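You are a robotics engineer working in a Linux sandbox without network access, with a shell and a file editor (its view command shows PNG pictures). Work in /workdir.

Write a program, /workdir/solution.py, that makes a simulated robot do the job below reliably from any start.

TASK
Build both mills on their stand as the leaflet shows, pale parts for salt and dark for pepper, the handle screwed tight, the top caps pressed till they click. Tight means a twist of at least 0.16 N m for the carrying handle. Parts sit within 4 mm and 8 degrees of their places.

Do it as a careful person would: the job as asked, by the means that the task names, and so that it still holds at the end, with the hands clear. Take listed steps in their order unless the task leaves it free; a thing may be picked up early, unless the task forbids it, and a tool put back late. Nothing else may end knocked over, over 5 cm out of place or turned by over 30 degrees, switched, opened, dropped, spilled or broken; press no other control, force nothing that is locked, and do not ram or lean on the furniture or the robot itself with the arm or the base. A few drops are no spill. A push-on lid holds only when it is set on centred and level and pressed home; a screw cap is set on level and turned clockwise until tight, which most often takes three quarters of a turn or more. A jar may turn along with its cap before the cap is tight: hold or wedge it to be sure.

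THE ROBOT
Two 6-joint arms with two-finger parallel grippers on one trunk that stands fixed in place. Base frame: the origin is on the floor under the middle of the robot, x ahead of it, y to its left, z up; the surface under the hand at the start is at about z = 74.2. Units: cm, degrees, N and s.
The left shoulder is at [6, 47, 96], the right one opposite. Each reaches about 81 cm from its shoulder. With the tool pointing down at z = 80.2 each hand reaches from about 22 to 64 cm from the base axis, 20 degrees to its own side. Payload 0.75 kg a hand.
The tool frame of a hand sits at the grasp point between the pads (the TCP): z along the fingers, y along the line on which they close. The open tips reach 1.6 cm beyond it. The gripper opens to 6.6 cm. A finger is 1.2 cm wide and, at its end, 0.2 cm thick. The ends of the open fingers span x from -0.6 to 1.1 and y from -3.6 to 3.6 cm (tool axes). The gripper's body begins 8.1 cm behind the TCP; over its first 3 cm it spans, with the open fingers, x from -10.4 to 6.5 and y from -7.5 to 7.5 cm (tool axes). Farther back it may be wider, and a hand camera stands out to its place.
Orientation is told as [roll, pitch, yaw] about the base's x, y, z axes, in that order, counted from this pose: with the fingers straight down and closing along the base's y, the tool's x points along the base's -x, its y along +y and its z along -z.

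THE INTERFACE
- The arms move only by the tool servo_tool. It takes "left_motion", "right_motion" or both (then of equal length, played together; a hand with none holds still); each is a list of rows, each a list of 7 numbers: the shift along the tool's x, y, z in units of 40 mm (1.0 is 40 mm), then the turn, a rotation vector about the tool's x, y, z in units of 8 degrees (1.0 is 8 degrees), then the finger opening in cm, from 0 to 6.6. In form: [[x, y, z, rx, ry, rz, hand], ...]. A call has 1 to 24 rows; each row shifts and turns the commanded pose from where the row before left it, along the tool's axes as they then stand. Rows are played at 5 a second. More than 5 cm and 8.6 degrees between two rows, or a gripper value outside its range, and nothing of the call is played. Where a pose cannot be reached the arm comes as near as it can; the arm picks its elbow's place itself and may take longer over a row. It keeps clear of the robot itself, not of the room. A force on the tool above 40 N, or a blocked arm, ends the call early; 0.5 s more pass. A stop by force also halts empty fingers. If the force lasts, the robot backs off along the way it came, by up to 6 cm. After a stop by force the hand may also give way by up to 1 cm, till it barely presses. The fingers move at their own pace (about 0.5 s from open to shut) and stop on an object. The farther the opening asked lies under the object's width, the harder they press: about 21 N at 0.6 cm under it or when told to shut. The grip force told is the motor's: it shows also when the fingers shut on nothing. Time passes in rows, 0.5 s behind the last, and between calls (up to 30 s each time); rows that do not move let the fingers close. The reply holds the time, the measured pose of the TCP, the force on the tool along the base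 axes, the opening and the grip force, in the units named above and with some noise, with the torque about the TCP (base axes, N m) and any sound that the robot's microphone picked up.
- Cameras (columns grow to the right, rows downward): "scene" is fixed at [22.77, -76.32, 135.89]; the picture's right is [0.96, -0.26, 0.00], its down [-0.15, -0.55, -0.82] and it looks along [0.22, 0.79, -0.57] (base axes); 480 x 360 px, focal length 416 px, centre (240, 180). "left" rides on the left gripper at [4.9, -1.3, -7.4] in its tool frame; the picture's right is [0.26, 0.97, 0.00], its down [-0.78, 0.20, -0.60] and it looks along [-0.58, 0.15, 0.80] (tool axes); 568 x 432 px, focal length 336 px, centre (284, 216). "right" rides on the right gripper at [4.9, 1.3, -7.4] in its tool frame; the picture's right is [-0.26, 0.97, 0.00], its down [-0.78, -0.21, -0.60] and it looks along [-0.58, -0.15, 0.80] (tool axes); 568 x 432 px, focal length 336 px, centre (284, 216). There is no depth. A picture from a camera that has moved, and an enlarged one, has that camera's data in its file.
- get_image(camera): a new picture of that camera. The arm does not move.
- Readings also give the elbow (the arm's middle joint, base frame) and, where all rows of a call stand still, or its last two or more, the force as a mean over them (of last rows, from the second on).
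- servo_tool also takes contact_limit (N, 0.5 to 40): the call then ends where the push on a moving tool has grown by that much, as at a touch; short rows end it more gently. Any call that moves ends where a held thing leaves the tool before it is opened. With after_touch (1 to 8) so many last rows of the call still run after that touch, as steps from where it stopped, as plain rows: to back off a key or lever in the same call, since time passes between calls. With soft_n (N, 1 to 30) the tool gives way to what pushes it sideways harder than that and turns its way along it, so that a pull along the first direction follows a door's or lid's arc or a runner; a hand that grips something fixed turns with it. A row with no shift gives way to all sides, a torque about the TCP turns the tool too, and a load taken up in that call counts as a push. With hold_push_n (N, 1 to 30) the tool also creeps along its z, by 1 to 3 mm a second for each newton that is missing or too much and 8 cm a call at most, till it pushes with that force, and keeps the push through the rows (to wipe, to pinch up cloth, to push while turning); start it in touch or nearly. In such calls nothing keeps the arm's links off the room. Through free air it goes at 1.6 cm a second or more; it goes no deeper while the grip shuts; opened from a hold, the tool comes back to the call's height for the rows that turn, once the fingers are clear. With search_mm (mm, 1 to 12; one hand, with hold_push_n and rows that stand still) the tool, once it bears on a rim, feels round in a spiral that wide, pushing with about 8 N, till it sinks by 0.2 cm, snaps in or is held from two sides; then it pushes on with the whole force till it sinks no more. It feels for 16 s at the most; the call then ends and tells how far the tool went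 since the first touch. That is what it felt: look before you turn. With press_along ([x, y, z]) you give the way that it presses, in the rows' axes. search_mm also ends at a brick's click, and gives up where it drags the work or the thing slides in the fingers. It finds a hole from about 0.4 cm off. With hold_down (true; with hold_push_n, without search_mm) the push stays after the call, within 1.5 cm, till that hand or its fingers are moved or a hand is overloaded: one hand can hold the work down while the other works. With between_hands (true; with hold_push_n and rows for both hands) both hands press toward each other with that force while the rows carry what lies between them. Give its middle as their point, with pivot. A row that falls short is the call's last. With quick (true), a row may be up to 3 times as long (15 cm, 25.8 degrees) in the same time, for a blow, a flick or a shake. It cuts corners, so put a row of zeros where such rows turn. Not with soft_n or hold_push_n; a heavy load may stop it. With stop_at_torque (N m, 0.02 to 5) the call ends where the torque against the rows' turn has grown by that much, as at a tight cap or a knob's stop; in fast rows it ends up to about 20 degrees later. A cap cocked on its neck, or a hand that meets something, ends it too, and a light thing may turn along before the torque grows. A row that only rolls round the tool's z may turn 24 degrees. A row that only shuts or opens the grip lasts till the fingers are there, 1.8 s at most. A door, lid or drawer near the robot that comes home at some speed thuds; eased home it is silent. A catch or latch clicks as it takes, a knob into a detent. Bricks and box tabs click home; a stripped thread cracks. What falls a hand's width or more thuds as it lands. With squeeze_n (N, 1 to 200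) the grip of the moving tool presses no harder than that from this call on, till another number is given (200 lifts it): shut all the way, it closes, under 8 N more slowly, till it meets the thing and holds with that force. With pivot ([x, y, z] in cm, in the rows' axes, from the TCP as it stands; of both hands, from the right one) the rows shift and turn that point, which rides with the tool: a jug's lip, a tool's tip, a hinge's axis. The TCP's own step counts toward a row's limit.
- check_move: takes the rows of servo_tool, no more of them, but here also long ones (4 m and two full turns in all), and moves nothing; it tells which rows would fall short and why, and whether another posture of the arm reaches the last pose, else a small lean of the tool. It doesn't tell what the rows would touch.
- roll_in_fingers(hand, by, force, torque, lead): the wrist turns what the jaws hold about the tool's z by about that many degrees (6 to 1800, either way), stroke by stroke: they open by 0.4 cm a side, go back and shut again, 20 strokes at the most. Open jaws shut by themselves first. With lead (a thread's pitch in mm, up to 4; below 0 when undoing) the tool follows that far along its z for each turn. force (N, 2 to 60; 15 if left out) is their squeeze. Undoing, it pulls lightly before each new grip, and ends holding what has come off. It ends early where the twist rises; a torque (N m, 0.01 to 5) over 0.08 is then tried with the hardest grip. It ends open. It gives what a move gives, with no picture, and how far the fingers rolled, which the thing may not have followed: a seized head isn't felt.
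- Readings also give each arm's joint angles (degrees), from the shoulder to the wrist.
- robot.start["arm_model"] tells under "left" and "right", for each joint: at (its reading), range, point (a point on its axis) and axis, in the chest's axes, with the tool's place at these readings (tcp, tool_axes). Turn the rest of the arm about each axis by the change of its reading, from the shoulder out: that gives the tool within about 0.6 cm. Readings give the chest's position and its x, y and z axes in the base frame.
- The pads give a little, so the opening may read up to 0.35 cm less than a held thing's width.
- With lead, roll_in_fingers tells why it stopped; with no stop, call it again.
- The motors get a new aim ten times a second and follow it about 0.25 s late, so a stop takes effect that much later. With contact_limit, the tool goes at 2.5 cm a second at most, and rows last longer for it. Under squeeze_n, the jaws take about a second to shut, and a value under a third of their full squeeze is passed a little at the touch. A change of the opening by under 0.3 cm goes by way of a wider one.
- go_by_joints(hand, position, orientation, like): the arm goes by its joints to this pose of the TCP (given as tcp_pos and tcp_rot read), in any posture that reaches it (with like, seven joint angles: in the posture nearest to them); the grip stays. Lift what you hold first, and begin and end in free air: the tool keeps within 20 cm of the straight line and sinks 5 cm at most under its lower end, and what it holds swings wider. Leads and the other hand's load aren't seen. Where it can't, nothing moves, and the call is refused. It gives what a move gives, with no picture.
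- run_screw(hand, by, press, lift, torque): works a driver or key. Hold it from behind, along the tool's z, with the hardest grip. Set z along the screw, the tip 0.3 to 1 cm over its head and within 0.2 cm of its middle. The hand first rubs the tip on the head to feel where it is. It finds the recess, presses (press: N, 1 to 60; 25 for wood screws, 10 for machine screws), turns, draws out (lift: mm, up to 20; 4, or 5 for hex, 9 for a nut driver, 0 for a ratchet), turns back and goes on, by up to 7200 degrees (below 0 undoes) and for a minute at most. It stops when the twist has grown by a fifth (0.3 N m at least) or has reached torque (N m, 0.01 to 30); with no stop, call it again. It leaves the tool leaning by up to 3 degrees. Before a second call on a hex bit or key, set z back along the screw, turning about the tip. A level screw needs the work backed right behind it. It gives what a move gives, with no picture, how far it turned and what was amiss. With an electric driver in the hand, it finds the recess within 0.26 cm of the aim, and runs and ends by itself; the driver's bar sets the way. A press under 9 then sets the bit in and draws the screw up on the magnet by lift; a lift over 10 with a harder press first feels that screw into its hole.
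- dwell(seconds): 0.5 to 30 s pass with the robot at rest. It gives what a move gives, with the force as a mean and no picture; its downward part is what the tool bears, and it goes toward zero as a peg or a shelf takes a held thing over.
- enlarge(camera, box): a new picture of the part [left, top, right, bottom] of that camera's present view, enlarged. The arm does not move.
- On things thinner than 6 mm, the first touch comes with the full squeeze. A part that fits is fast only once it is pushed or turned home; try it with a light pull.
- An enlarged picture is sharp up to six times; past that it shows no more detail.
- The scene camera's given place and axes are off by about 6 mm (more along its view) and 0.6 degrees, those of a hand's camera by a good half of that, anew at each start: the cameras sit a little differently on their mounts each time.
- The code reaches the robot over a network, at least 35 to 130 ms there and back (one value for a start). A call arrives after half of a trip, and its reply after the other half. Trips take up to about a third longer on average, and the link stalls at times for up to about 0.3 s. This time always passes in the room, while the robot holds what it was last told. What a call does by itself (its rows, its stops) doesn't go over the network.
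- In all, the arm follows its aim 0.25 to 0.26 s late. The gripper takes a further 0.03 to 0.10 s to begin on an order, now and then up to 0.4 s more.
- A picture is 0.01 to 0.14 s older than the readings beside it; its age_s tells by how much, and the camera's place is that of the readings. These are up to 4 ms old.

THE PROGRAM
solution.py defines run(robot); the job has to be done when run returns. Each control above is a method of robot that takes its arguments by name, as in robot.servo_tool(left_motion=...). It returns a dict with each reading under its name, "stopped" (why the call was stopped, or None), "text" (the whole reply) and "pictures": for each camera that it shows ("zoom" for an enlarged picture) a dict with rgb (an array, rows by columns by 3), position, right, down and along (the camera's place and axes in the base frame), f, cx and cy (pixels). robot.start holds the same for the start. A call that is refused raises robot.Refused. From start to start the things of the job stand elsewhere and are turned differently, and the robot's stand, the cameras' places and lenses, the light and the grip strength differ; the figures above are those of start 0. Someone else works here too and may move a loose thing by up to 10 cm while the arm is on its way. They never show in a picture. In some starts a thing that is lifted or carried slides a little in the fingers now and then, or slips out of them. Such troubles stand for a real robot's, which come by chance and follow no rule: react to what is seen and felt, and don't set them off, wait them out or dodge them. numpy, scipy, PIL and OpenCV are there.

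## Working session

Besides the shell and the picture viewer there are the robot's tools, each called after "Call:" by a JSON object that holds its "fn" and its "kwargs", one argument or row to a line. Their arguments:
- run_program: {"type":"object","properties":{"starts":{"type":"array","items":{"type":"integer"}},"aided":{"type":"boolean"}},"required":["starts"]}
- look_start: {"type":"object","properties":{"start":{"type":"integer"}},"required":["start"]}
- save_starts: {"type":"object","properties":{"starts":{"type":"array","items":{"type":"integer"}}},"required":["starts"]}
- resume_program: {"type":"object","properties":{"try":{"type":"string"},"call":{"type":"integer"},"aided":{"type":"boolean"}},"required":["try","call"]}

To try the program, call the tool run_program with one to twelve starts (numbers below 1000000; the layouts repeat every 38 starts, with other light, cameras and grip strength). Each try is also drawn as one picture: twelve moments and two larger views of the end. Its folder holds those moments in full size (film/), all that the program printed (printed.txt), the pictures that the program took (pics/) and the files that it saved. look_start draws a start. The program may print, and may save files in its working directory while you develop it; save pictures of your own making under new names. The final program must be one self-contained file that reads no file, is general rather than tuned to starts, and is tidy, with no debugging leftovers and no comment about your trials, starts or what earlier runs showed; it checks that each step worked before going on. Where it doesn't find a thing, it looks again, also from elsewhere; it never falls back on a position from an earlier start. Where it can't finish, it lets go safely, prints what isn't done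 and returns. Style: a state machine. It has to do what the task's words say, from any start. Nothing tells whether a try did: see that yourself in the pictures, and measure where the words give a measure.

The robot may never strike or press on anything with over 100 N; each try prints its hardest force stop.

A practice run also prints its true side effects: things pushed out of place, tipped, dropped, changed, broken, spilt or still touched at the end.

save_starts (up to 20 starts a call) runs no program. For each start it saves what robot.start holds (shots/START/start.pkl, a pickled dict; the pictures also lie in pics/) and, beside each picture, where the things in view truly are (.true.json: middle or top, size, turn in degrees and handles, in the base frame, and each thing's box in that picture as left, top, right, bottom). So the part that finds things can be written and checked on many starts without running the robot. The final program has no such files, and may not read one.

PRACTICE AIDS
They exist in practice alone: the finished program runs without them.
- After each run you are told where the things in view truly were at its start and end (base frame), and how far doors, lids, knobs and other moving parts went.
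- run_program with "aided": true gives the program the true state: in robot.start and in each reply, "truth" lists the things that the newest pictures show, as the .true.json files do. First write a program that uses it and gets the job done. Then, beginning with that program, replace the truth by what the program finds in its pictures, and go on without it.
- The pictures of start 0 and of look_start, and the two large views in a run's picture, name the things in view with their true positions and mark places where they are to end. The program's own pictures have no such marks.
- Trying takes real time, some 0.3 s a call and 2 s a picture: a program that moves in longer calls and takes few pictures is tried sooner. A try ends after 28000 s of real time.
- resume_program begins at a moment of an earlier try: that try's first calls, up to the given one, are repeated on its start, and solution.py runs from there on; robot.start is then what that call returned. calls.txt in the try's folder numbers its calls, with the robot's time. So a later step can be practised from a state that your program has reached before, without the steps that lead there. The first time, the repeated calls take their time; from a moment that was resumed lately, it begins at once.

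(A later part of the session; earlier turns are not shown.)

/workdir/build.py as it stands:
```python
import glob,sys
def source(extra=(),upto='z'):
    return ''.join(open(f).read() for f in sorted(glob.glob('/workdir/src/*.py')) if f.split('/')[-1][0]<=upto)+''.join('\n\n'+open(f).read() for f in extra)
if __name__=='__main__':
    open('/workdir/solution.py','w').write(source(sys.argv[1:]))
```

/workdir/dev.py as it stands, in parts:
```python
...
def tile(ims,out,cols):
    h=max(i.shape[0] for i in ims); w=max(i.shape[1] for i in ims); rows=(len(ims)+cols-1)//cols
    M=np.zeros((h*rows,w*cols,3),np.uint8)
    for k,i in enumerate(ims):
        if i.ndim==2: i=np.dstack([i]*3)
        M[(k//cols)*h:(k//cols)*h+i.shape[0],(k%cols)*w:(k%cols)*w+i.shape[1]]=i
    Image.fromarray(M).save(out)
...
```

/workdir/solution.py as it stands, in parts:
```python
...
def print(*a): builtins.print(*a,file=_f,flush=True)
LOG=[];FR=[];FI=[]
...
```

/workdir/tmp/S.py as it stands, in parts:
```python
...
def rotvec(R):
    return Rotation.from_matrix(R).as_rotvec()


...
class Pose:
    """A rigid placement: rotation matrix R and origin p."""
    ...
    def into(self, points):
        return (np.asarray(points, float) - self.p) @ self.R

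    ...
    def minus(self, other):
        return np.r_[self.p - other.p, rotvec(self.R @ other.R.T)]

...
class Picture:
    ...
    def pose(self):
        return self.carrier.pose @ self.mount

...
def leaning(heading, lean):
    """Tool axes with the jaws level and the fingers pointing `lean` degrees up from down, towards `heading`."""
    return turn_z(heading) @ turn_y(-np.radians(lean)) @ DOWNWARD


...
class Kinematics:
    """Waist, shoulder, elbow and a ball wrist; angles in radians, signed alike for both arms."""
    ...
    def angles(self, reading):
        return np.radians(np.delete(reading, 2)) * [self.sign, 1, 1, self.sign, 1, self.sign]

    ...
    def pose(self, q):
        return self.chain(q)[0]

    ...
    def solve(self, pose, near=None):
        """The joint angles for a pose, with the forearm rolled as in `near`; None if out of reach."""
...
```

```bash
cd /workdir && ls shots/0 shots/0/pics 2>/dev/null; ls tmp; python3 -c "
import json,glob
f=glob.glob('shots/0/**/*.true.json',recursive=True); print(f)
print(json.dumps(json.load(open(f[0])))[:1500])
"
```

```text
shots/0:
pics
start.pkl

shots/0/pics:
000_left.json
000_left.png
000_left.true.json
000_right.json
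000_right.png
000_right.true.json
000_scene.json
000_scene.png
000_scene.true.json
S.py
m.png
m2.png
occ.npy
poses.pkl
s
zooms.pkl
['shots/0/pics/000_scene.true.json', 'shots/0/pics/000_right.true.json', 'shots/0/pics/000_left.true.json']
{"time_s": 0.0, "things": [{"name": "mill stand", "centre": [49.2, -5.5, 76.1], "size": [22.4, 9.5, 4.0], "yaw": -90.0, "tilt": 0, "foot_top_z": [74.1, 78.1], "box": [239, 174, 309, 246]}, {"name": "mill foot", "centre": [30.3, 2.5, 75.0], "size": [5.2, 5.2, 1.8], "yaw": -44.0, "tilt": 0, "foot_top_z": [74.1, 75.9], "box": [173, 191, 195, 210]}, {"name": "salt spindle", "centre": [61.5, 0.5, 81.5], "size": [2.6, 2.6, 13.6], "yaw": -90.0, "tilt": 0, "foot_top_z": [74.7, 88.3], "box": [305, 138, 316, 185]}, {"name": "mill spring", "centre": [39.4, -7.0, 75.1], "size": [1.4, 1.4, 2.0], "yaw": -65.0, "tilt": 0, "foot_top_z": [74.1, 76.1], "box": [228, 213, 234, 224]}, {"name": "grinding ring", "centre": [30.5, 16.7, 75.6], "size": [4.4, 4.4, 2.8], "yaw": -164.0, "tilt": 0, "foot_top_z": [74.1, 77.0], "box": [167, 159, 185, 176]}, {"name": "mill barrel", "centre": [60.9, 12.2, 77.6], "size": [5.2, 5.2, 7.0], "yaw": -173.0, "tilt": 0, "foot_top_z": [74.1, 81.1], "box": [281, 137, 302, 169]}, {"name": "guide collar", "centre": [39.2, 16.7, 75.0], "size": [5.2, 5.2, 1.6], "yaw": -98.0, "tilt": 0, "foot_top_z": [74.1, 75.8], "box": [199, 157, 219, 171]}, {"name": "salt head", "centre": [51.9, 17.7, 75.7], "size": [5.4, 5.4, 3.2], "yaw": -77.0, "tilt": 3, "foot_top_z": [73.9, 77.5]}, {"name": "mill foot", "centre": [32.0, -6.5, 75.0], "size": [5.2, 5.2, 1.8], "yaw": -90.0, "tilt": 0, "foot_top_z": [74.1, 75.9], "box": [186, 213, 210, 234]}, {"name": "pepper spindle", "centre": [61.5, -
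```

```bash
cd /workdir && mkdir -p exp && cat > exp/fric.py <<'EOF'
import pickle
def tcp_of(r,s): return Pose(r[s+'_tcp_pos'],Rotation.from_euler('xyz',r[s+'_tcp_rot'],degrees=True).as_matrix()@DOWNWARD)
def row(a,b,w): return [float(v) for v in np.r_[a.into(b.p)/4,np.degrees(rotvec(a.R.T@b.R))/8,w]]
def run(robot):
    st=robot.start; sides=('left','right')
    K={s:Kinematics(st['arm_model'][s],np.array(st['chest position'])) for s in sides}
    cmd={s:tcp_of(st,s) for s in sides}; LOG=[]
    def go(qs,n,tag):
        rows={}
        for s in sides:
            q0=K[s].solve(cmd[s]); rows[s+'_motion']=[]
            for i in range(n):
                p=K[s].pose(q0+(qs[s]-q0)*(i+1)/n); rows[s+'_motion'].append(row(cmd[s],p,6.6)); cmd[s]=p
        r=robot.servo_tool(**rows); LOG.append((tag,dict(qs),r)); return r
    rng=np.random.default_rng(0)
    for b,(p,h,l) in enumerate((([46,-16,98],38,40),([62,-16,100],29,58),([33,-24,88],43,35))):
        base={s:K[s].solve(Pose(np.array(p)*[1,g,1],leaning(h*g,l))) for s,g in zip(sides,(-1,1))}
        go(base,14,('base',b))
        r=robot.dwell(seconds=2); LOG.append((('dwell',b),base,r))
        for k in range(16):
            q={s:base[s]+np.radians(rng.normal(size=6)*1.5) for s in sides}
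            go(q,2,('rand',b))
            if k%4==0:
                for d in (0.5,3): r=robot.dwell(seconds=d); LOG.append((('dwell',b),q,r))
        if b<2:
            go({s:base[s]-np.radians(2) for s in sides},2,('ramp',b))
            for k in list(np.arange(0,1.51,.1))+list(np.arange(1.4,-1.51,-.1))+list(np.arange(-1.3,1.6,.2)):
                go({s:base[s]+np.radians(k) for s in sides},1,('ramp',b))
    pickle.dump((K['left'].__dict__,K['right'].__dict__,LOG),open('log.pkl','wb'))
EOF
python3 build.py exp/fric.py
```

```text
(no output)
```

Call:
{"fn": "run_program", "kwargs": {
  "starts": [0,5]
}}

```text
start 0: the program crashed; ended at 130 s after 116 calls; force stops 0; side effects: none; picture: runs/009_start0/film.png
truly, at the start (base frame, cm): mill stand middle [49.2, -5.5, 76.1], turned -90.0 degrees; mill foot middle [30.3, 2.5, 75.0], turned -44.0 degrees; salt spindle middle [61.5, 0.5, 81.5], turned -90.0 degrees; mill spring middle [39.4, -7.0, 75.1], turned -65.0 degrees; grinding ring middle [30.5, 16.7, 75.6], turned -164.0 degrees; mill barrel middle [60.9, 12.2, 77.6], turned -173.0 degrees; guide collar middle [39.2, 16.7, 75.0], turned -98.0 degrees; salt head middle [51.9, 17.7, 75.7], turned -77.0 degrees; mill foot middle [32.0, -6.5, 75.0], turned -90.0 degrees; pepper spindle middle [61.5, -5.5, 81.5], turned -90.0 degrees; mill spring middle [32.8, -27.1, 75.1], turned 34.0 degrees; grinding ring middle [37.7, -18.3, 75.6], turned 87.0 degrees; mill barrel middle [59.1, -19.6, 77.6], turned -67.0 degrees; guide collar middle [40.0, 1.4, 75.0], turned -4.0 degrees; pepper head middle [49.9, -22.4, 75.7], turned 89.0 degrees; carrying handle middle [62.5, -26.2, 82.4], turned -108.0 degrees
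truly, at the end (base frame, cm): mill stand middle [49.2, -5.5, 76.1], turned -90.0 degrees; mill foot middle [30.3, 2.5, 75.0], turned -44.0 degrees; salt spindle middle [61.5, 0.5, 81.5], turned -90.0 degrees; mill spring middle [39.4, -7.0, 75.1], turned -65.0 degrees; grinding ring middle [30.5, 16.7, 75.6], turned -164.0 degrees; mill barrel middle [60.9, 12.2, 77.6], turned -173.0 degrees; guide collar middle [39.2, 16.7, 75.0], turned -98.0 degrees; salt head middle [51.9, 17.7, 75.7], turned -77.0 degrees; mill foot middle [32.0, -6.5, 75.0], turned -90.0 degrees; pepper spindle middle [61.5, -5.5, 81.5], turned -90.0 degrees; mill spring middle [32.8, -27.1, 75.1], turned 34.0 degrees; grinding ring middle [37.7, -18.3, 75.6], turned 87.0 degrees; mill barrel middle [59.1, -19.6, 77.6], turned -67.0 degrees; guide collar middle [40.0, 1.4, 75.0], turned -4.0 degrees; pepper head middle [49.9, -22.4, 75.7], turned 89.0 degrees; carrying handle middle [62.5, -26.2, 82.4], turned -108.0 degrees
Traceback (most recent call last):
  File "solution.py", line 552, in run
    go({s:base[s]+np.radians(k) for s in sides},1,('ramp',b))
    ~~^^^^^^^^^^^^^^^^^^^^^^^^^^^^^^^^^^^^^^^^^^^^^^^^^^^^^^^
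  File "solution.py", line 538, in go
    r=robot.servo_tool(**rows); LOG.append((tag,dict(qs),r)); return r
Refused: row 1 steps farther than a row can; nothing moved

start 5: the program crashed; ended at 137 s after 116 calls; force stops 0; side effects: none; picture: runs/009_start5/film.png
truly, at the start (base frame, cm): mill stand middle [48.9, -3.8, 76.1], turned -90.0 degrees; mill foot middle [31.5, 2.7, 75.0], turned 93.0 degrees; salt spindle middle [58.7, 1.3, 81.5], turned -72.0 degrees; mill spring middle [32.0, -15.2, 75.1], turned 30.0 degrees; grinding ring middle [35.0, 13.3, 75.6], turned -103.0 degrees; mill barrel middle [60.8, 10.9, 77.6], turned 133.0 degrees; guide collar middle [42.1, 14.1, 75.0], turned -80.0 degrees; salt head middle [51.5, 17.6, 75.7], turned -131.0 degrees; mill foot middle [39.3, 4.7, 75.0], turned -87.0 degrees; pepper spindle middle [60.6, -4.4, 81.5], turned -72.0 degrees; mill spring middle [38.5, -13.9, 75.1], turned -104.0 degrees; grinding ring middle [29.8, -22.5, 75.6], turned 15.0 degrees; mill barrel middle [61.1, -20.4, 77.6], turned -68.0 degrees; guide collar middle [35.5, -6.3, 75.0], turned 58.0 degrees; pepper head middle [37.0, -23.6, 75.7], turned 4.0 degrees; carrying handle middle [50.3, -22.9, 82.4], turned -39.0 degrees
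truly, at the end (base frame, cm): mill stand middle [48.9, -3.8, 76.1], turned -90.0 degrees; mill foot middle [31.5, 2.7, 75.0], turned 93.0 degrees; salt spindle middle [58.7, 1.3, 81.5], turned -72.0 degrees; mill spring middle [32.0, -15.2, 75.1], turned 30.0 degrees; grinding ring middle [35.0, 13.3, 75.6], turned -103.0 degrees; mill barrel middle [60.8, 10.9, 77.6], turned 133.0 degrees; guide collar middle [42.1, 14.1, 75.0], turned -80.0 degrees; salt head middle [51.5, 17.6, 75.7], turned -131.0 degrees; mill foot middle [39.3, 4.7, 75.0], turned -87.0 degrees; pepper spindle middle [60.6, -4.4, 81.5], turned -72.0 degrees; mill spring middle [38.5, -13.9, 75.1], turned -104.0 degrees; grinding ring middle [29.8, -22.5, 75.6], turned 15.0 degrees; mill barrel middle [61.1, -20.4, 77.6], turned -68.0 degrees; guide collar middle [35.5, -6.3, 75.0], turned 58.0 degrees; pepper head middle [37.0, -23.6, 75.7], turned 4.0 degrees; carrying handle middle [50.3, -22.9, 82.4], turned -39.0 degrees
Traceback (most recent call last):
  File "solution.py", line 552, in run
    go({s:base[s]+np.radians(k) for s in sides},1,('ramp',b))
    ~~^^^^^^^^^^^^^^^^^^^^^^^^^^^^^^^^^^^^^^^^^^^^^^^^^^^^^^^
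  File "solution.py", line 538, in go
    r=robot.servo_tool(**rows); LOG.append((tag,dict(qs),r)); return r
Refused: row 1 steps farther than a row can; nothing moved
```

```bash
cd /workdir && python3 - <<'EOF'
s=open('exp/fric.py').read()
s=s.replace("go({s:base[s]-np.radians(2) for s in sides},2,('ramp',b))","go({s:base[s]-np.radians(1) for s in sides},3,('ramp',b))")
s=s.replace("go(q,2,('rand',b))","go(q,3,('rand',b))")
s=s.replace("LOG.append((tag,dict(qs),r)); return r","LOG.append((tag,dict(qs),r)); pickle.dump(LOG,open('log.pkl','wb')); return r")
s=s.replace("    pickle.dump((K['left'].__dict__,K['right'].__dict__,LOG),open('log.pkl','wb'))\n","")
open('exp/fric.py','w').write(s)
EOF
python3 build.py exp/fric.py
```

```text
(no output)
```

Call:
{"fn": "run_program", "kwargs": {
  "starts": [0,5],
  "aided": true
}}

```text
start 0: the program ran to its end; ended at 229 s after 202 calls; force stops 0; side effects: none; picture: runs/010_start0/film.png
truly, at the start (base frame, cm): mill stand middle [49.2, -5.5, 76.1], turned -90.0 degrees; mill foot middle [30.3, 2.5, 75.0], turned -44.0 degrees; salt spindle middle [61.5, 0.5, 81.5], turned -90.0 degrees; mill spring middle [39.4, -7.0, 75.1], turned -65.0 degrees; grinding ring middle [30.5, 16.7, 75.6], turned -164.0 degrees; mill barrel middle [60.9, 12.2, 77.6], turned -173.0 degrees; guide collar middle [39.2, 16.7, 75.0], turned -98.0 degrees; salt head middle [51.9, 17.7, 75.7], turned -77.0 degrees; mill foot middle [32.0, -6.5, 75.0], turned -90.0 degrees; pepper spindle middle [61.5, -5.5, 81.5], turned -90.0 degrees; mill spring middle [32.8, -27.1, 75.1], turned 34.0 degrees; grinding ring middle [37.7, -18.3, 75.6], turned 87.0 degrees; mill barrel middle [59.1, -19.6, 77.6],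 turned -67.0 degrees; guide collar middle [40.0, 1.4, 75.0], turned -4.0 degrees; pepper head middle [49.9, -22.4, 75.7], turned 89.0 degrees; carrying handle middle [62.5, -26.2, 82.4], turned -108.0 degrees
truly, at the end (base frame, cm): mill stand middle [49.2, -5.5, 76.1], turned -90.0 degrees; mill foot middle [30.3, 2.5, 75.0], turned -44.0 degrees; salt spindle middle [61.5, 0.5, 81.5], turned -90.0 degrees; mill spring middle [39.4, -7.0, 75.1], turned -65.0 degrees; grinding ring middle [30.5, 16.7, 75.6], turned -164.0 degrees; mill barrel middle [60.9, 12.2, 77.6], turned -173.0 degrees; guide collar middle [39.2, 16.7, 75.0], turned -98.0 degrees; salt head middle [51.9, 17.7, 75.7], turned -77.0 degrees; mill foot middle [32.0, -6.5, 75.0], turned -90.0 degrees; pepper spindle middle [61.5, -5.5, 81.5], turned -90.0 degrees; mill spring middle [32.8, -27.1, 75.1], turned 34.0 degrees; grinding ring middle [37.7, -18.3, 75.6], turned 87.0 degrees; mill barrel middle [59.1, -19.6, 77.6], turned -67.0 degrees; guide collar middle [40.0, 1.4, 75.0], turned -4.0 degrees; pepper head middle [49.9, -22.4, 75.7], turned 89.0 degrees; carrying handle middle [62.5, -26.2, 82.4], turned -108.0 degrees

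start 5: the program ran to its end; ended at 243 s after 202 calls; force stops 0; side effects: none; picture: runs/010_start5/film.png
truly, at the start (base frame, cm): mill stand middle [48.9, -3.8, 76.1], turned -90.0 degrees; mill foot middle [31.5, 2.7, 75.0], turned 93.0 degrees; salt spindle middle [58.7, 1.3, 81.5], turned -72.0 degrees; mill spring middle [32.0, -15.2, 75.1], turned 30.0 degrees; grinding ring middle [35.0, 13.3, 75.6], turned -103.0 degrees; mill barrel middle [60.8, 10.9, 77.6], turned 133.0 degrees; guide collar middle [42.1, 14.1, 75.0], turned -80.0 degrees; salt head middle [51.5, 17.6, 75.7], turned -131.0 degrees; mill foot middle [39.3, 4.7, 75.0], turned -87.0 degrees; pepper spindle middle [60.6, -4.4, 81.5], turned -72.0 degrees; mill spring middle [38.5, -13.9, 75.1], turned -104.0 degrees; grinding ring middle [29.8, -22.5, 75.6], turned 15.0 degrees; mill barrel middle [61.1, -20.4, 77.6], turned -68.0 degrees; guide collar middle [35.5, -6.3, 75.0], turned 58.0 degrees; pepper head middle [37.0, -23.6, 75.7], turned 4.0 degrees; carrying handle middle [50.3, -22.9, 82.4], turned -39.0 degrees
truly, at the end (base frame, cm): mill stand middle [48.9, -3.8, 76.1], turned -90.0 degrees; mill foot middle [31.5, 2.7, 75.0], turned 93.0 degrees; salt spindle middle [58.7, 1.3, 81.5], turned -72.0 degrees; mill spring middle [32.0, -15.2, 75.1], turned 30.0 degrees; grinding ring middle [35.0, 13.3, 75.6], turned -103.0 degrees; mill barrel middle [60.8, 10.9, 77.6], turned 133.0 degrees; guide collar middle [42.1, 14.1, 75.0], turned -80.0 degrees; salt head middle [51.5, 17.6, 75.7], turned -131.0 degrees; mill foot middle [39.3, 4.7, 75.0], turned -87.0 degrees; pepper spindle middle [60.6, -4.4, 81.5], turned -72.0 degrees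; mill spring middle [38.5, -13.9, 75.1], turned -104.0 degrees; grinding ring middle [29.8, -22.5, 75.6], turned 15.0 degrees; mill barrel middle [61.1, -20.4, 77.6], turned -68.0 degrees; guide collar middle [35.5, -6.3, 75.0], turned 58.0 degrees; pepper head middle [37.0, -23.6, 75.7], turned 4.0 degrees; carrying handle middle [50.3, -22.9, 82.4], turned -39.0 degrees
```

```bash
cd /workdir && cat > t6.py <<'EOF'
from dev import *
ims=[]
for n in (0,5):
  LOG=pickle.load(open(f'runs/010_start{n}/log.pkl','rb')); st=pickle.load(open(f'shots/{n}/start.pkl','rb'))
  for s in ('left','right'):
    K=Kinematics(st['arm_model'][s],np.array(st['chest position']))
    C=np.degrees([l[1][s] for l in LOG]); Q=np.degrees([K.solve(tcp_of(l[2],s)) for l in LOG]); lag=C-Q
    d=np.diff(C,axis=0,prepend=C[:1]); tag=[l[0] for l in LOG]
    for b in range(3):
        m=np.array([t==('rand',b) for t in tag]); o=[]
        for j in range(6):
            u=lag[m&(d[:,j]>1),j]; v=lag[m&(d[:,j]<-1),j]
            o.append('%5.2f±%4.2f(%.2f)'%((u.mean()+v.mean())/2,(u.mean()-v.mean())/2,max(u.std(),v.std())))
        print(n,s[0],b,*o)
    m=np.array([t[0]=='dwell' for t in tag]); print(' creep',np.abs(np.diff(Q,axis=0,prepend=Q[:1])[m]).mean(0))
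    if s=='right':
      for b in range(2):
        m=np.array([t==('ramp',b) for t in tag])
        for j in range(6):
            im=np.full((200,200,3),255,np.uint8); c=C[m,j]-C[m,j][1]; q=lag[m,j]-lag[m,j].mean()
            for k in np.arange(-1,1.1,.2): cv2.line(im,(0,int(100-k*150)),(200,int(100-k*150)),(220,220,220))
            for i in range(1,len(c)): cv2.line(im,(int(100+c[i-1]*60),int(100-q[i-1]*150)),(int(100+c[i]*60),int(100-q[i]*150)),(255,0,0) if i>47 else (0,0,255))
            ims.append(im)
tile(ims,'tmp/m.png',6)
print(LOG[5][2]['text'])
EOF
python3 t6.py
```

```text
0 l 0 -0.06±0.16(0.12) -0.31±1.00(0.20)  0.03±0.32(0.15)  0.48±0.08(0.46) -0.22±0.30(0.25) -0.30±-0.09(0.47)
0 l 1 -0.01±0.13(0.16) -0.68±1.05(0.37) -0.12±0.34(0.23)  0.72±0.23(1.02) -0.35±0.29(0.28) -0.83±0.46(0.58)
0 l 2  0.12±0.17(0.19)  0.14±0.74(0.15)  0.01±0.35(0.12)  0.44±0.46(0.92) -0.10±0.18(0.19)  0.15±-0.01(1.72)
 creep [0.04 0.05 0.09 0.34 0.1  0.36]
0 r 0 -0.00±0.18(0.09) -0.39±0.88(0.11) -0.15±0.56(0.18)  0.05±0.08(0.41) -0.01±0.30(0.18)  0.18±0.19(0.36)
0 r 1  0.12±0.14(0.09) -0.84±1.04(0.27) -0.05±0.57(0.16) -0.95±0.02(0.93) -0.26±0.21(0.18)  0.80±0.07(0.88)
0 r 2  0.24±0.09(0.09) -0.13±0.72(0.19)  0.03±0.50(0.10) -1.20±-0.00(1.24) -0.03±0.31(0.21)  1.44±-0.02(1.50)
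 creep [0.03 0.05 0.11 0.3  0.09 0.34]
5 l 0 -0.04±0.20(0.08) -0.33±1.02(0.16) -0.11±0.58(0.16)  0.40±0.02(0.21) -0.08±0.33(0.27) -0.15±0.12(0.32)
5 l 1  0.02±0.13(0.12) -0.87±1.10(0.36)  0.12±0.32(0.18)  0.91±0.25(0.83) -0.34±0.27(0.25) -0.24±0.23(0.68)
5 l 2  0.11±0.20(0.10) -0.15±0.76(0.18)  0.04±0.40(0.12)  0.96±-0.56(1.34)  0.09±0.32(0.16) -0.66±-0.33(1.44)
 creep [0.03 0.05 0.11 0.22 0.09 0.23]
5 r 0  0.09±0.13(0.08) -0.35±0.91(0.27) -0.16±0.51(0.13) -0.84±0.14(0.33) -0.09±0.34(0.17)  0.57±-0.04(0.31)
5 r 1  0.10±0.13(0.05) -0.85±1.12(0.27) -0.10±0.36(0.17) -2.20±0.00(0.65) -0.30±0.26(0.29)  1.80±0.01(0.64)
5 r 2  0.16±0.17(0.18) -0.11±0.83(0.24) -0.08±0.51(0.05) -3.65±0.04(1.40) -0.09±0.32(0.21)  4.30±0.07(1.46)
 creep [0.04 0.06 0.11 0.32 0.1  0.34]
t: 13.1
left_tcp_pos: [44.68, 13.1, 98.22]
left_tcp_rot: [-1.8, -41.0, -39.4]
left_ft_force: [0.6, 0.8, -6.4]
left_ft_torque: [0.0, -0.11, -0.04]
left_width: 6.63
left_grasp_force: 0.1
left_joint angles: [40.9, 9.0, 0.0, 103.3, 1.8, 26.8, -0.5]
left_elbow: [14.11, 40.1, 124.94]
right_tcp_pos: [45.74, -14.95, 97.3]
right_tcp_rot: [3.3, -39.7, 35.5]
right_ft_force: [3.7, 4.9, 4.4]
right_ft_torque: [-0.22, 0.24, 0.06]
right_width: 6.59
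right_grasp_force: 0.1
right_joint angles: [38.3, 9.4, 0.0, 104.2, 3.3, 26.7, -0.9]
right_elbow: [14.58, -40.35, 124.73]
left joints allow a turn about the tool's z of: [170.0, -170.0]
right joints allow a turn about the tool's z of: [170.0, -170.0]
chest position: [0.01, -0.02, 96.02]
chest axes: [[1.0, 0.0, 0.0], [0.0, 1.0, 0.0], [0.0, 0.0, 1.0]]
```

View /workdir/tmp/m.png

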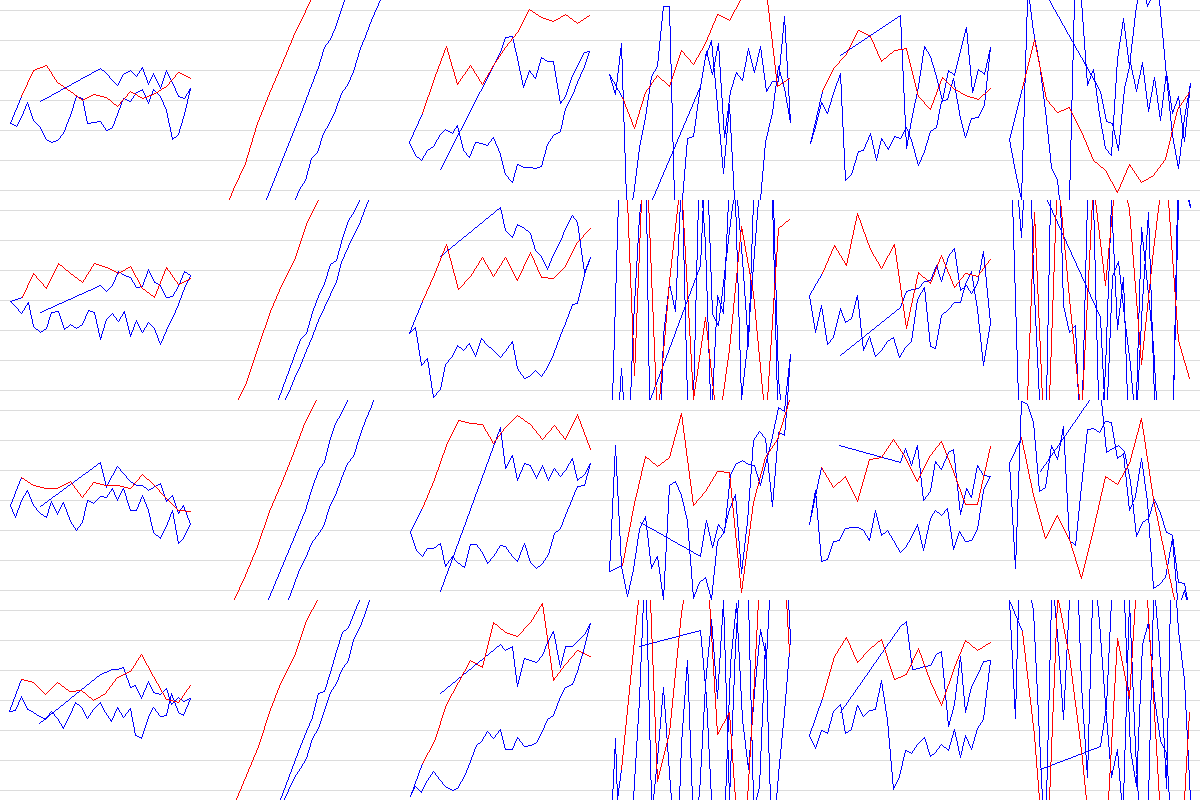

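```bash
cd /workdir && cat > t7.py <<'EOF'
from dev import *
LOG=pickle.load(open(f'runs/010_start0/log.pkl','rb')); st=pickle.load(open(f'shots/0/start.pkl','rb'))
s='right';K=Kinematics(st['arm_model'][s],np.array(st['chest position']))
for l in LOG[:5]+LOG[8:11]+LOG[27:52]:
    r=l[2]; q=K.angles(r[s+'_joint angles'])
    print(l[0][0],r['t'],r[s+'_tcp_pos'],r[s+'_tcp_rot'],r[s+'_elbow'],np.degrees(l[1][s]-q),K.pose(q).p-r[s+'_tcp_pos'])
D=np.array([K.pose(K.angles(l[2][s+'_joint angles'])).minus(tcp_of(l[2],s)) for l in LOG]); D[:,3:]*=57.3; print(D.mean(0),D.std(0))
L=pickle.load(open('runs/006_start0/log.pkl','rb')); print(type(L),type(L[0]),[type(x) for x in L[0]])
EOF
python3 t7.py; cat runs/006_start0/pics/*right.json | head -c 600
```

```text
base 3.4 [46.15, -16.01, 97.41] [0.1, -38.9, 37.8] [14.54, -40.32, 124.68] [ 0.09 -0.96  0.64  0.03 -0.78 -0.12] [-0.    0.02  0.02]
dwell 5.9 [46.12, -15.98, 97.41] [0.1, -39.1, 38.0] [14.44, -40.32, 124.89] [ 0.09 -0.86  0.44 -0.17 -0.58  0.28] [-0.03 -0.01  0.01]
rand 7.1 [45.47, -14.72, 97.68] [-2.1, -40.0, 41.8] [14.07, -40.64, 124.71] [ 0.15  0.56 -0.51 -0.06 -0.61  0.04] [ 0.   -0.02  0.01]
dwell 8.1 [45.49, -14.69, 97.72] [-2.1, -40.1, 41.9] [14.07, -40.64, 124.71] [ 0.15  0.46 -0.41 -0.06 -0.61  0.04] [ 0.02 -0.02 -0.04]
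dwell 11.6 [45.56, -14.61, 97.82] [-2.2, -40.3, 41.9] [14.24, -40.22, 124.49] [ 0.15  0.46 -0.21 -0.06 -0.51  0.04] [ 0.04 -0.02  0.02]
rand 16.2 [47.1, -17.0, 97.33] [0.4, -40.3, 36.4] [14.25, -40.8, 124.67] [-0.14 -0.37  0.39 -0.02 -0.36  0.18] [-0.01  0.03 -0.04]
dwell 17.3 [47.12, -17.02, 97.32] [0.3, -40.3, 36.4] [14.25, -40.8, 124.67] [-0.04 -0.27  0.29 -0.02 -0.26  0.18] [ 0.   -0.04  0.01]
dwell 20.8 [47.09, -17.07, 97.25] [0.3, -40.3, 36.4] [14.62, -40.71, 124.79] [-0.04 -0.27  0.19  0.08 -0.26  0.18] [-0.   -0.03  0.01]
ramp 45.4 [46.33, -16.04, 97.93] [-0.3, -40.3, 38.1] [13.97, -40.81, 124.87] [ 0.19 -0.36  0.24  0.33  0.32 -0.02] [-0.03 -0.01 -0.01]
ramp 46.2 [46.06, -16.12, 97.7] [-0.2, -39.3, 38.0] [14.41, -40.69, 124.7] [ 0.19 -0.26  0.24  0.33 -0.38 -0.02] [-0.03 -0.   -0.03]
ramp 47.0 [45.94, -16.0, 97.66] [0.2, -39.3, 37.7] [14.41, -40.69, 124.7] [ 0.09 -0.16  0.34  0.43 -0.28 -0.32] [-0.02  0.02  0.01]
ramp 47.8 [45.81, -15.97, 97.53] [0.3, -39.2, 37.6] [14.41, -40.69, 124.7] [ 0.09 -0.06  0.14  0.63  0.02 -0.42] [-0.   -0.01 -0.02]
ramp 48.6 [45.65, -15.92, 97.39] [0.9, -39.1, 37.2] [14.41, -40.69, 124.7] [ 0.19  0.04  0.04  0.03  0.12 -0.02] [ 0.01 -0.03 -0.02]
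ramp 49.4 [45.6, -15.92, 97.32] [0.6, -38.9, 37.6] [14.41, -40.69, 124.7] [0.19 0.14 0.14 0.13 0.02 0.38] [-0.03  0.01  0.  ]
ramp 50.1 [45.42, -15.91, 97.15] [0.8, -38.5, 37.4] [14.41, -40.69, 124.7] [ 0.19  0.24  0.04  0.23 -0.08  0.18] [-0.03 -0.03 -0.01]
ramp 50.9 [45.34, -15.89, 97.14] [0.9, -38.3, 37.4] [14.39, -40.7, 124.93] [ 0.19  0.34  0.14  0.23 -0.08  0.28] [-0.03  0.02 -0.02]
ramp 51.6 [45.21, -15.78, 97.1] [1.1, -38.3, 37.2] [14.39, -40.7, 124.93] [ 0.19  0.44  0.24  0.33 -0.08  0.08] [ 0.02 -0.04 -0.  ]
ramp 52.4 [45.1, -15.78, 96.95] [1.3, -38.0, 37.1] [14.39, -40.7, 124.93] [0.19 0.54 0.14 0.33 0.02 0.08] [-0.01 -0.02  0.01]
ramp 53.2 [44.87, -15.76, 96.72] [1.5, -37.7, 36.9] [13.75, -40.47, 124.49] [ 0.09  0.64 -0.06  0.33  0.22 -0.02] [0.01 0.04 0.05]
ramp 54.0 [44.83, -15.73, 96.7] [1.8, -37.7, 36.7] [13.75, -40.47, 124.49] [ 0.19  0.74 -0.06  0.23  0.32  0.08] [-0.01  0.    0.01]
ramp 54.8 [44.63, -15.68, 96.53] [2.1, -37.1, 36.4] [13.92, -40.17, 124.92] [ 0.09  0.74  0.04  0.23 -0.08 -0.02] [-0.04  0.02 -0.02]
ramp 55.5 [44.51, -15.54, 96.42] [2.2, -37.0, 36.5] [14.14, -40.61, 124.6] [-0.01  0.74  0.14  0.33  0.02 -0.02] [-0.03  0.01  0.01]
ramp 56.3 [44.45, -15.53, 96.25] [2.1, -36.7, 36.5] [14.06, -40.52, 125.07] [-0.01  0.64  0.24  0.63  0.02 -0.22] [-0.02  0.03 -0.02]
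ramp 57.1 [44.33, -15.42, 96.15] [2.8, -36.6, 36.0] [14.28, -40.36, 124.77] [ 0.09  0.64  0.24 -0.07  0.12  0.18] [-0.02 -0.01 -0.07]
ramp 57.9 [44.26, -15.46, 95.98] [2.5, -36.2, 36.3] [14.1, -40.05, 124.51] [-0.11  0.44  0.14  0.23 -0.18 -0.12] [-0.01  0.01 -0.03]
ramp 58.6 [44.27, -15.47, 95.97] [2.4, -36.2, 36.3] [14.1, -40.05, 124.51] [-0.21  0.34  0.04  0.13 -0.28 -0.22] [-0.02  0.02 -0.02]
ramp 59.4 [44.31, -15.47, 95.99] [2.4, -36.3, 36.4] [14.1, -40.05, 124.51] [-0.31  0.24 -0.06  0.13 -0.28 -0.32] [-0.03  0.02 -0.02]
ramp 60.1 [44.46, -15.65, 95.99] [2.1, -36.3, 36.7] [13.94, -40.6, 124.83] [-0.11  0.14 -0.16 -0.07 -0.38  0.18] [-0.03  0.02 -0.02]
ramp 60.9 [44.55, -15.7, 96.02] [2.2, -36.5, 36.7] [14.28, -40.36, 125.0] [-0.01  0.04 -0.26 -0.57 -0.38  0.58] [-0.03  0.   -0.03]
ramp 61.6 [44.76, -15.74, 96.1] [1.9, -36.9, 36.9] [14.28, -40.36, 125.0] [ 0.09 -0.06 -0.36 -0.67 -0.08  0.78] [-0.04 -0.03 -0.02]
ramp 62.4 [44.77, -15.74, 96.12] [1.9, -36.9, 36.9] [14.28, -40.36, 125.0] [-0.01 -0.16 -0.36 -0.77 -0.18  0.68] [-0.01  0.    0.02]
ramp 63.2 [44.87, -15.86, 96.15] [1.7, -37.0, 37.1] [14.28, -40.36, 125.0] [-0.01 -0.26 -0.46 -0.77 -0.28  0.78] [-0.04  0.04 -0.01]
ramp 63.9 [44.96, -15.94, 96.18] [1.5, -37.0, 37.1] [14.28, -40.28, 124.51] [ 0.09 -0.36 -0.56 -0.87 -0.38  0.78] [-0.02 -0.01 -0.04]
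[-0.01 -0.   -0.01 -0.06  0.02  0.02] [0.02 0.03 0.04 0.05 0.05 0.05]
<class 'list'> <class 'tuple'> [<class 'str'>, <class 'dict'>, <class 'dict'>]
{"position": [32.85, -21.91, 105.62], "right": [0.2539, 0.9671, -0.0127], "down": [0.7815, -0.1975, 0.5918], "along": [0.5699, -0.1602, -0.8059], "f": 336.2, "cx": 284.0, "cy": 216.0, "age_s": 0.031}{"position": [27.23, -19.32, 106.59], "right": [-0.2591, 0.9657, -0.0178], "down": [0.7838, 0.2211, 0.5803], "along": [0.5644, 0.1363, -0.8143], "f": 336.2, "cx": 284.0, "cy": 216.0, "age_s": 0.023}{"position": [27.6, -7.76, 107.52], "right": [-0.4931, 0.8699, -0.0059], "down": [0.6939, 0.3973, 0.6006], "along": [0.5248, 0.2921, -0.7996], "f": 336.2, "cx": 284.0, "cy": 216.0, "age_s": 0.043}{"posit
```

```bash
cd /workdir
cat > t8.py <<'EOF'
from dev import *
LOG,FI,FR=pickle.load(open('runs/008_start0/log.pkl','rb'))
ims=[]
for i in (0,2,5,6,8,11):
    s,r,p=FI[i]; ims.append(np.clip(255*(p['rgb']/255.)**0.55,0,255).astype(np.uint8)); print(s,r[s+'_width'])
tile(ims,'tmp/m.png',3)
occ=np.load('tmp/occ.npy'); g=0.2; xs,ys,zs=np.arange(-12,8,g),np.arange(-9,9,g),np.arange(-22,3,g)
for z in (1.4,1,0.4,0,-1,-2,-3,-4,-5,-6,-6.6,-7.2,-8,-9,-10,-11,-12,-13,-14,-16,-18,-20):
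    o=occ[:,:,int(round((z+22)/g))]; n,l,stt,_=cv2.connectedComponentsWithStats(o.astype(np.uint8))
    print(z,[(round(xs[a[1]],1),round(xs[a[1]+a[3]-1],1),round(ys[a[0]],1),round(ys[a[0]+a[2]-1],1)) for a in stt[1:] if a[4]>2])
EOF
python3 t8.py | sed 's/np.float64//g'
```

```text
right 6.58
right 3.99
right 0.63
left 6.58
left 4.0
left 0.61
1.4 [((-0.2), (0.8), (-3.6), (-3.2)), ((-0.2), (1.0), (3.2), (3.6))]
1 [((-0.4), (1.0), (-3.8), (-3.2)), ((-0.4), (1.0), (3.2), (3.8))]
0.4 [((-0.6), (1.2), (-4.0), (-3.2)), ((-0.6), (1.2), (3.2), (4.4))]
0 [((-0.8), (1.2), (-4.2), (-3.2)), ((-0.8), (1.2), (3.2), (4.6))]
-1 [((-1.2), (1.4), (-4.8), (-3.4)), ((-1.2), (1.4), (3.2), (5.0))]
-2 [((-1.6), (-0.4), (-5.2), (-3.4)), ((-1.6), (1.6), (3.4), (5.4)), ((0.2), (1.8), (-5.0), (-3.6))]
-3 [((-2.0), (-0.8), (-5.6), (-3.6)), ((-2.0), (-0.6), (3.4), (5.6)), ((0.2), (2.0), (3.4), (5.6)), ((0.6), (2.0), (-5.4), (-3.4))]
-4 [((-2.8), (-0.4), (-5.8), (-3.6)), ((-2.4), (-1.0), (3.4), (6.0)), ((-0.4), (-0.2), (3.4), (3.6)), ((0.2), (2.4), (3.6), (6.0)), ((0.4), (2.4), (-5.8), (-3.6))]
-5 [((-2.8), (2.8), (-6.2), (-3.6)), ((-2.6), (-0.6), (3.4), (6.6)), ((-0.0), (0.2), (3.6), (4.0)), ((-0.0), (0.8), (5.4), (6.2)), ((1.0), (2.8), (3.8), (6.4))]
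-6 [((-2.8), (2.6), (-6.6), (-3.6)), ((-2.8), (2.8), (2.4), (6.6)), ((2.6), (2.8), (0.8), (1.2))]
-6.6 [((-3.2), (2.8), (0.2), (7.2)), ((-2.6), (2.4), (-7.0), (-3.4))]
-7.2 [((-3.4), (2.4), (-7.4), (7.4)), ((2.8), (3.2), (1.0), (1.4)), ((4.6), (5.6), (0.8), (2.0))]
-8 [((-3.6), (6.2), (-7.8), (7.8))]
-9 [((-4.2), (5.6), (-7.8), (8.0))]
-10 [((-10.8), (-8.6), (-2.4), (2.4)), ((-4.2), (3.0), (-7.4), (7.2))]
-11 [((-11.4), (-6.2), (-2.6), (3.0)), ((-4.6), (3.0), (-3.2), (5.0))]
-12 [((-11.2), (1.8), (-3.0), (3.6))]
-13 [((-9.6), (2.2), (-2.8), (2.8))]
-14 [((-3.2), (1.8), (-2.8), (1.8))]
-16 [((-2.8), (3.2), (-3.0), (3.0))]
-18 [((-3.2), (-2.2), (-1.8), (0.2)), ((-2.8), (3.2), (-3.0), (3.6)), ((-1.6), (-0.2), (-3.0), (-2.6))]
-20 [((-3.4), (3.2), (-3.2), (3.8))]
```

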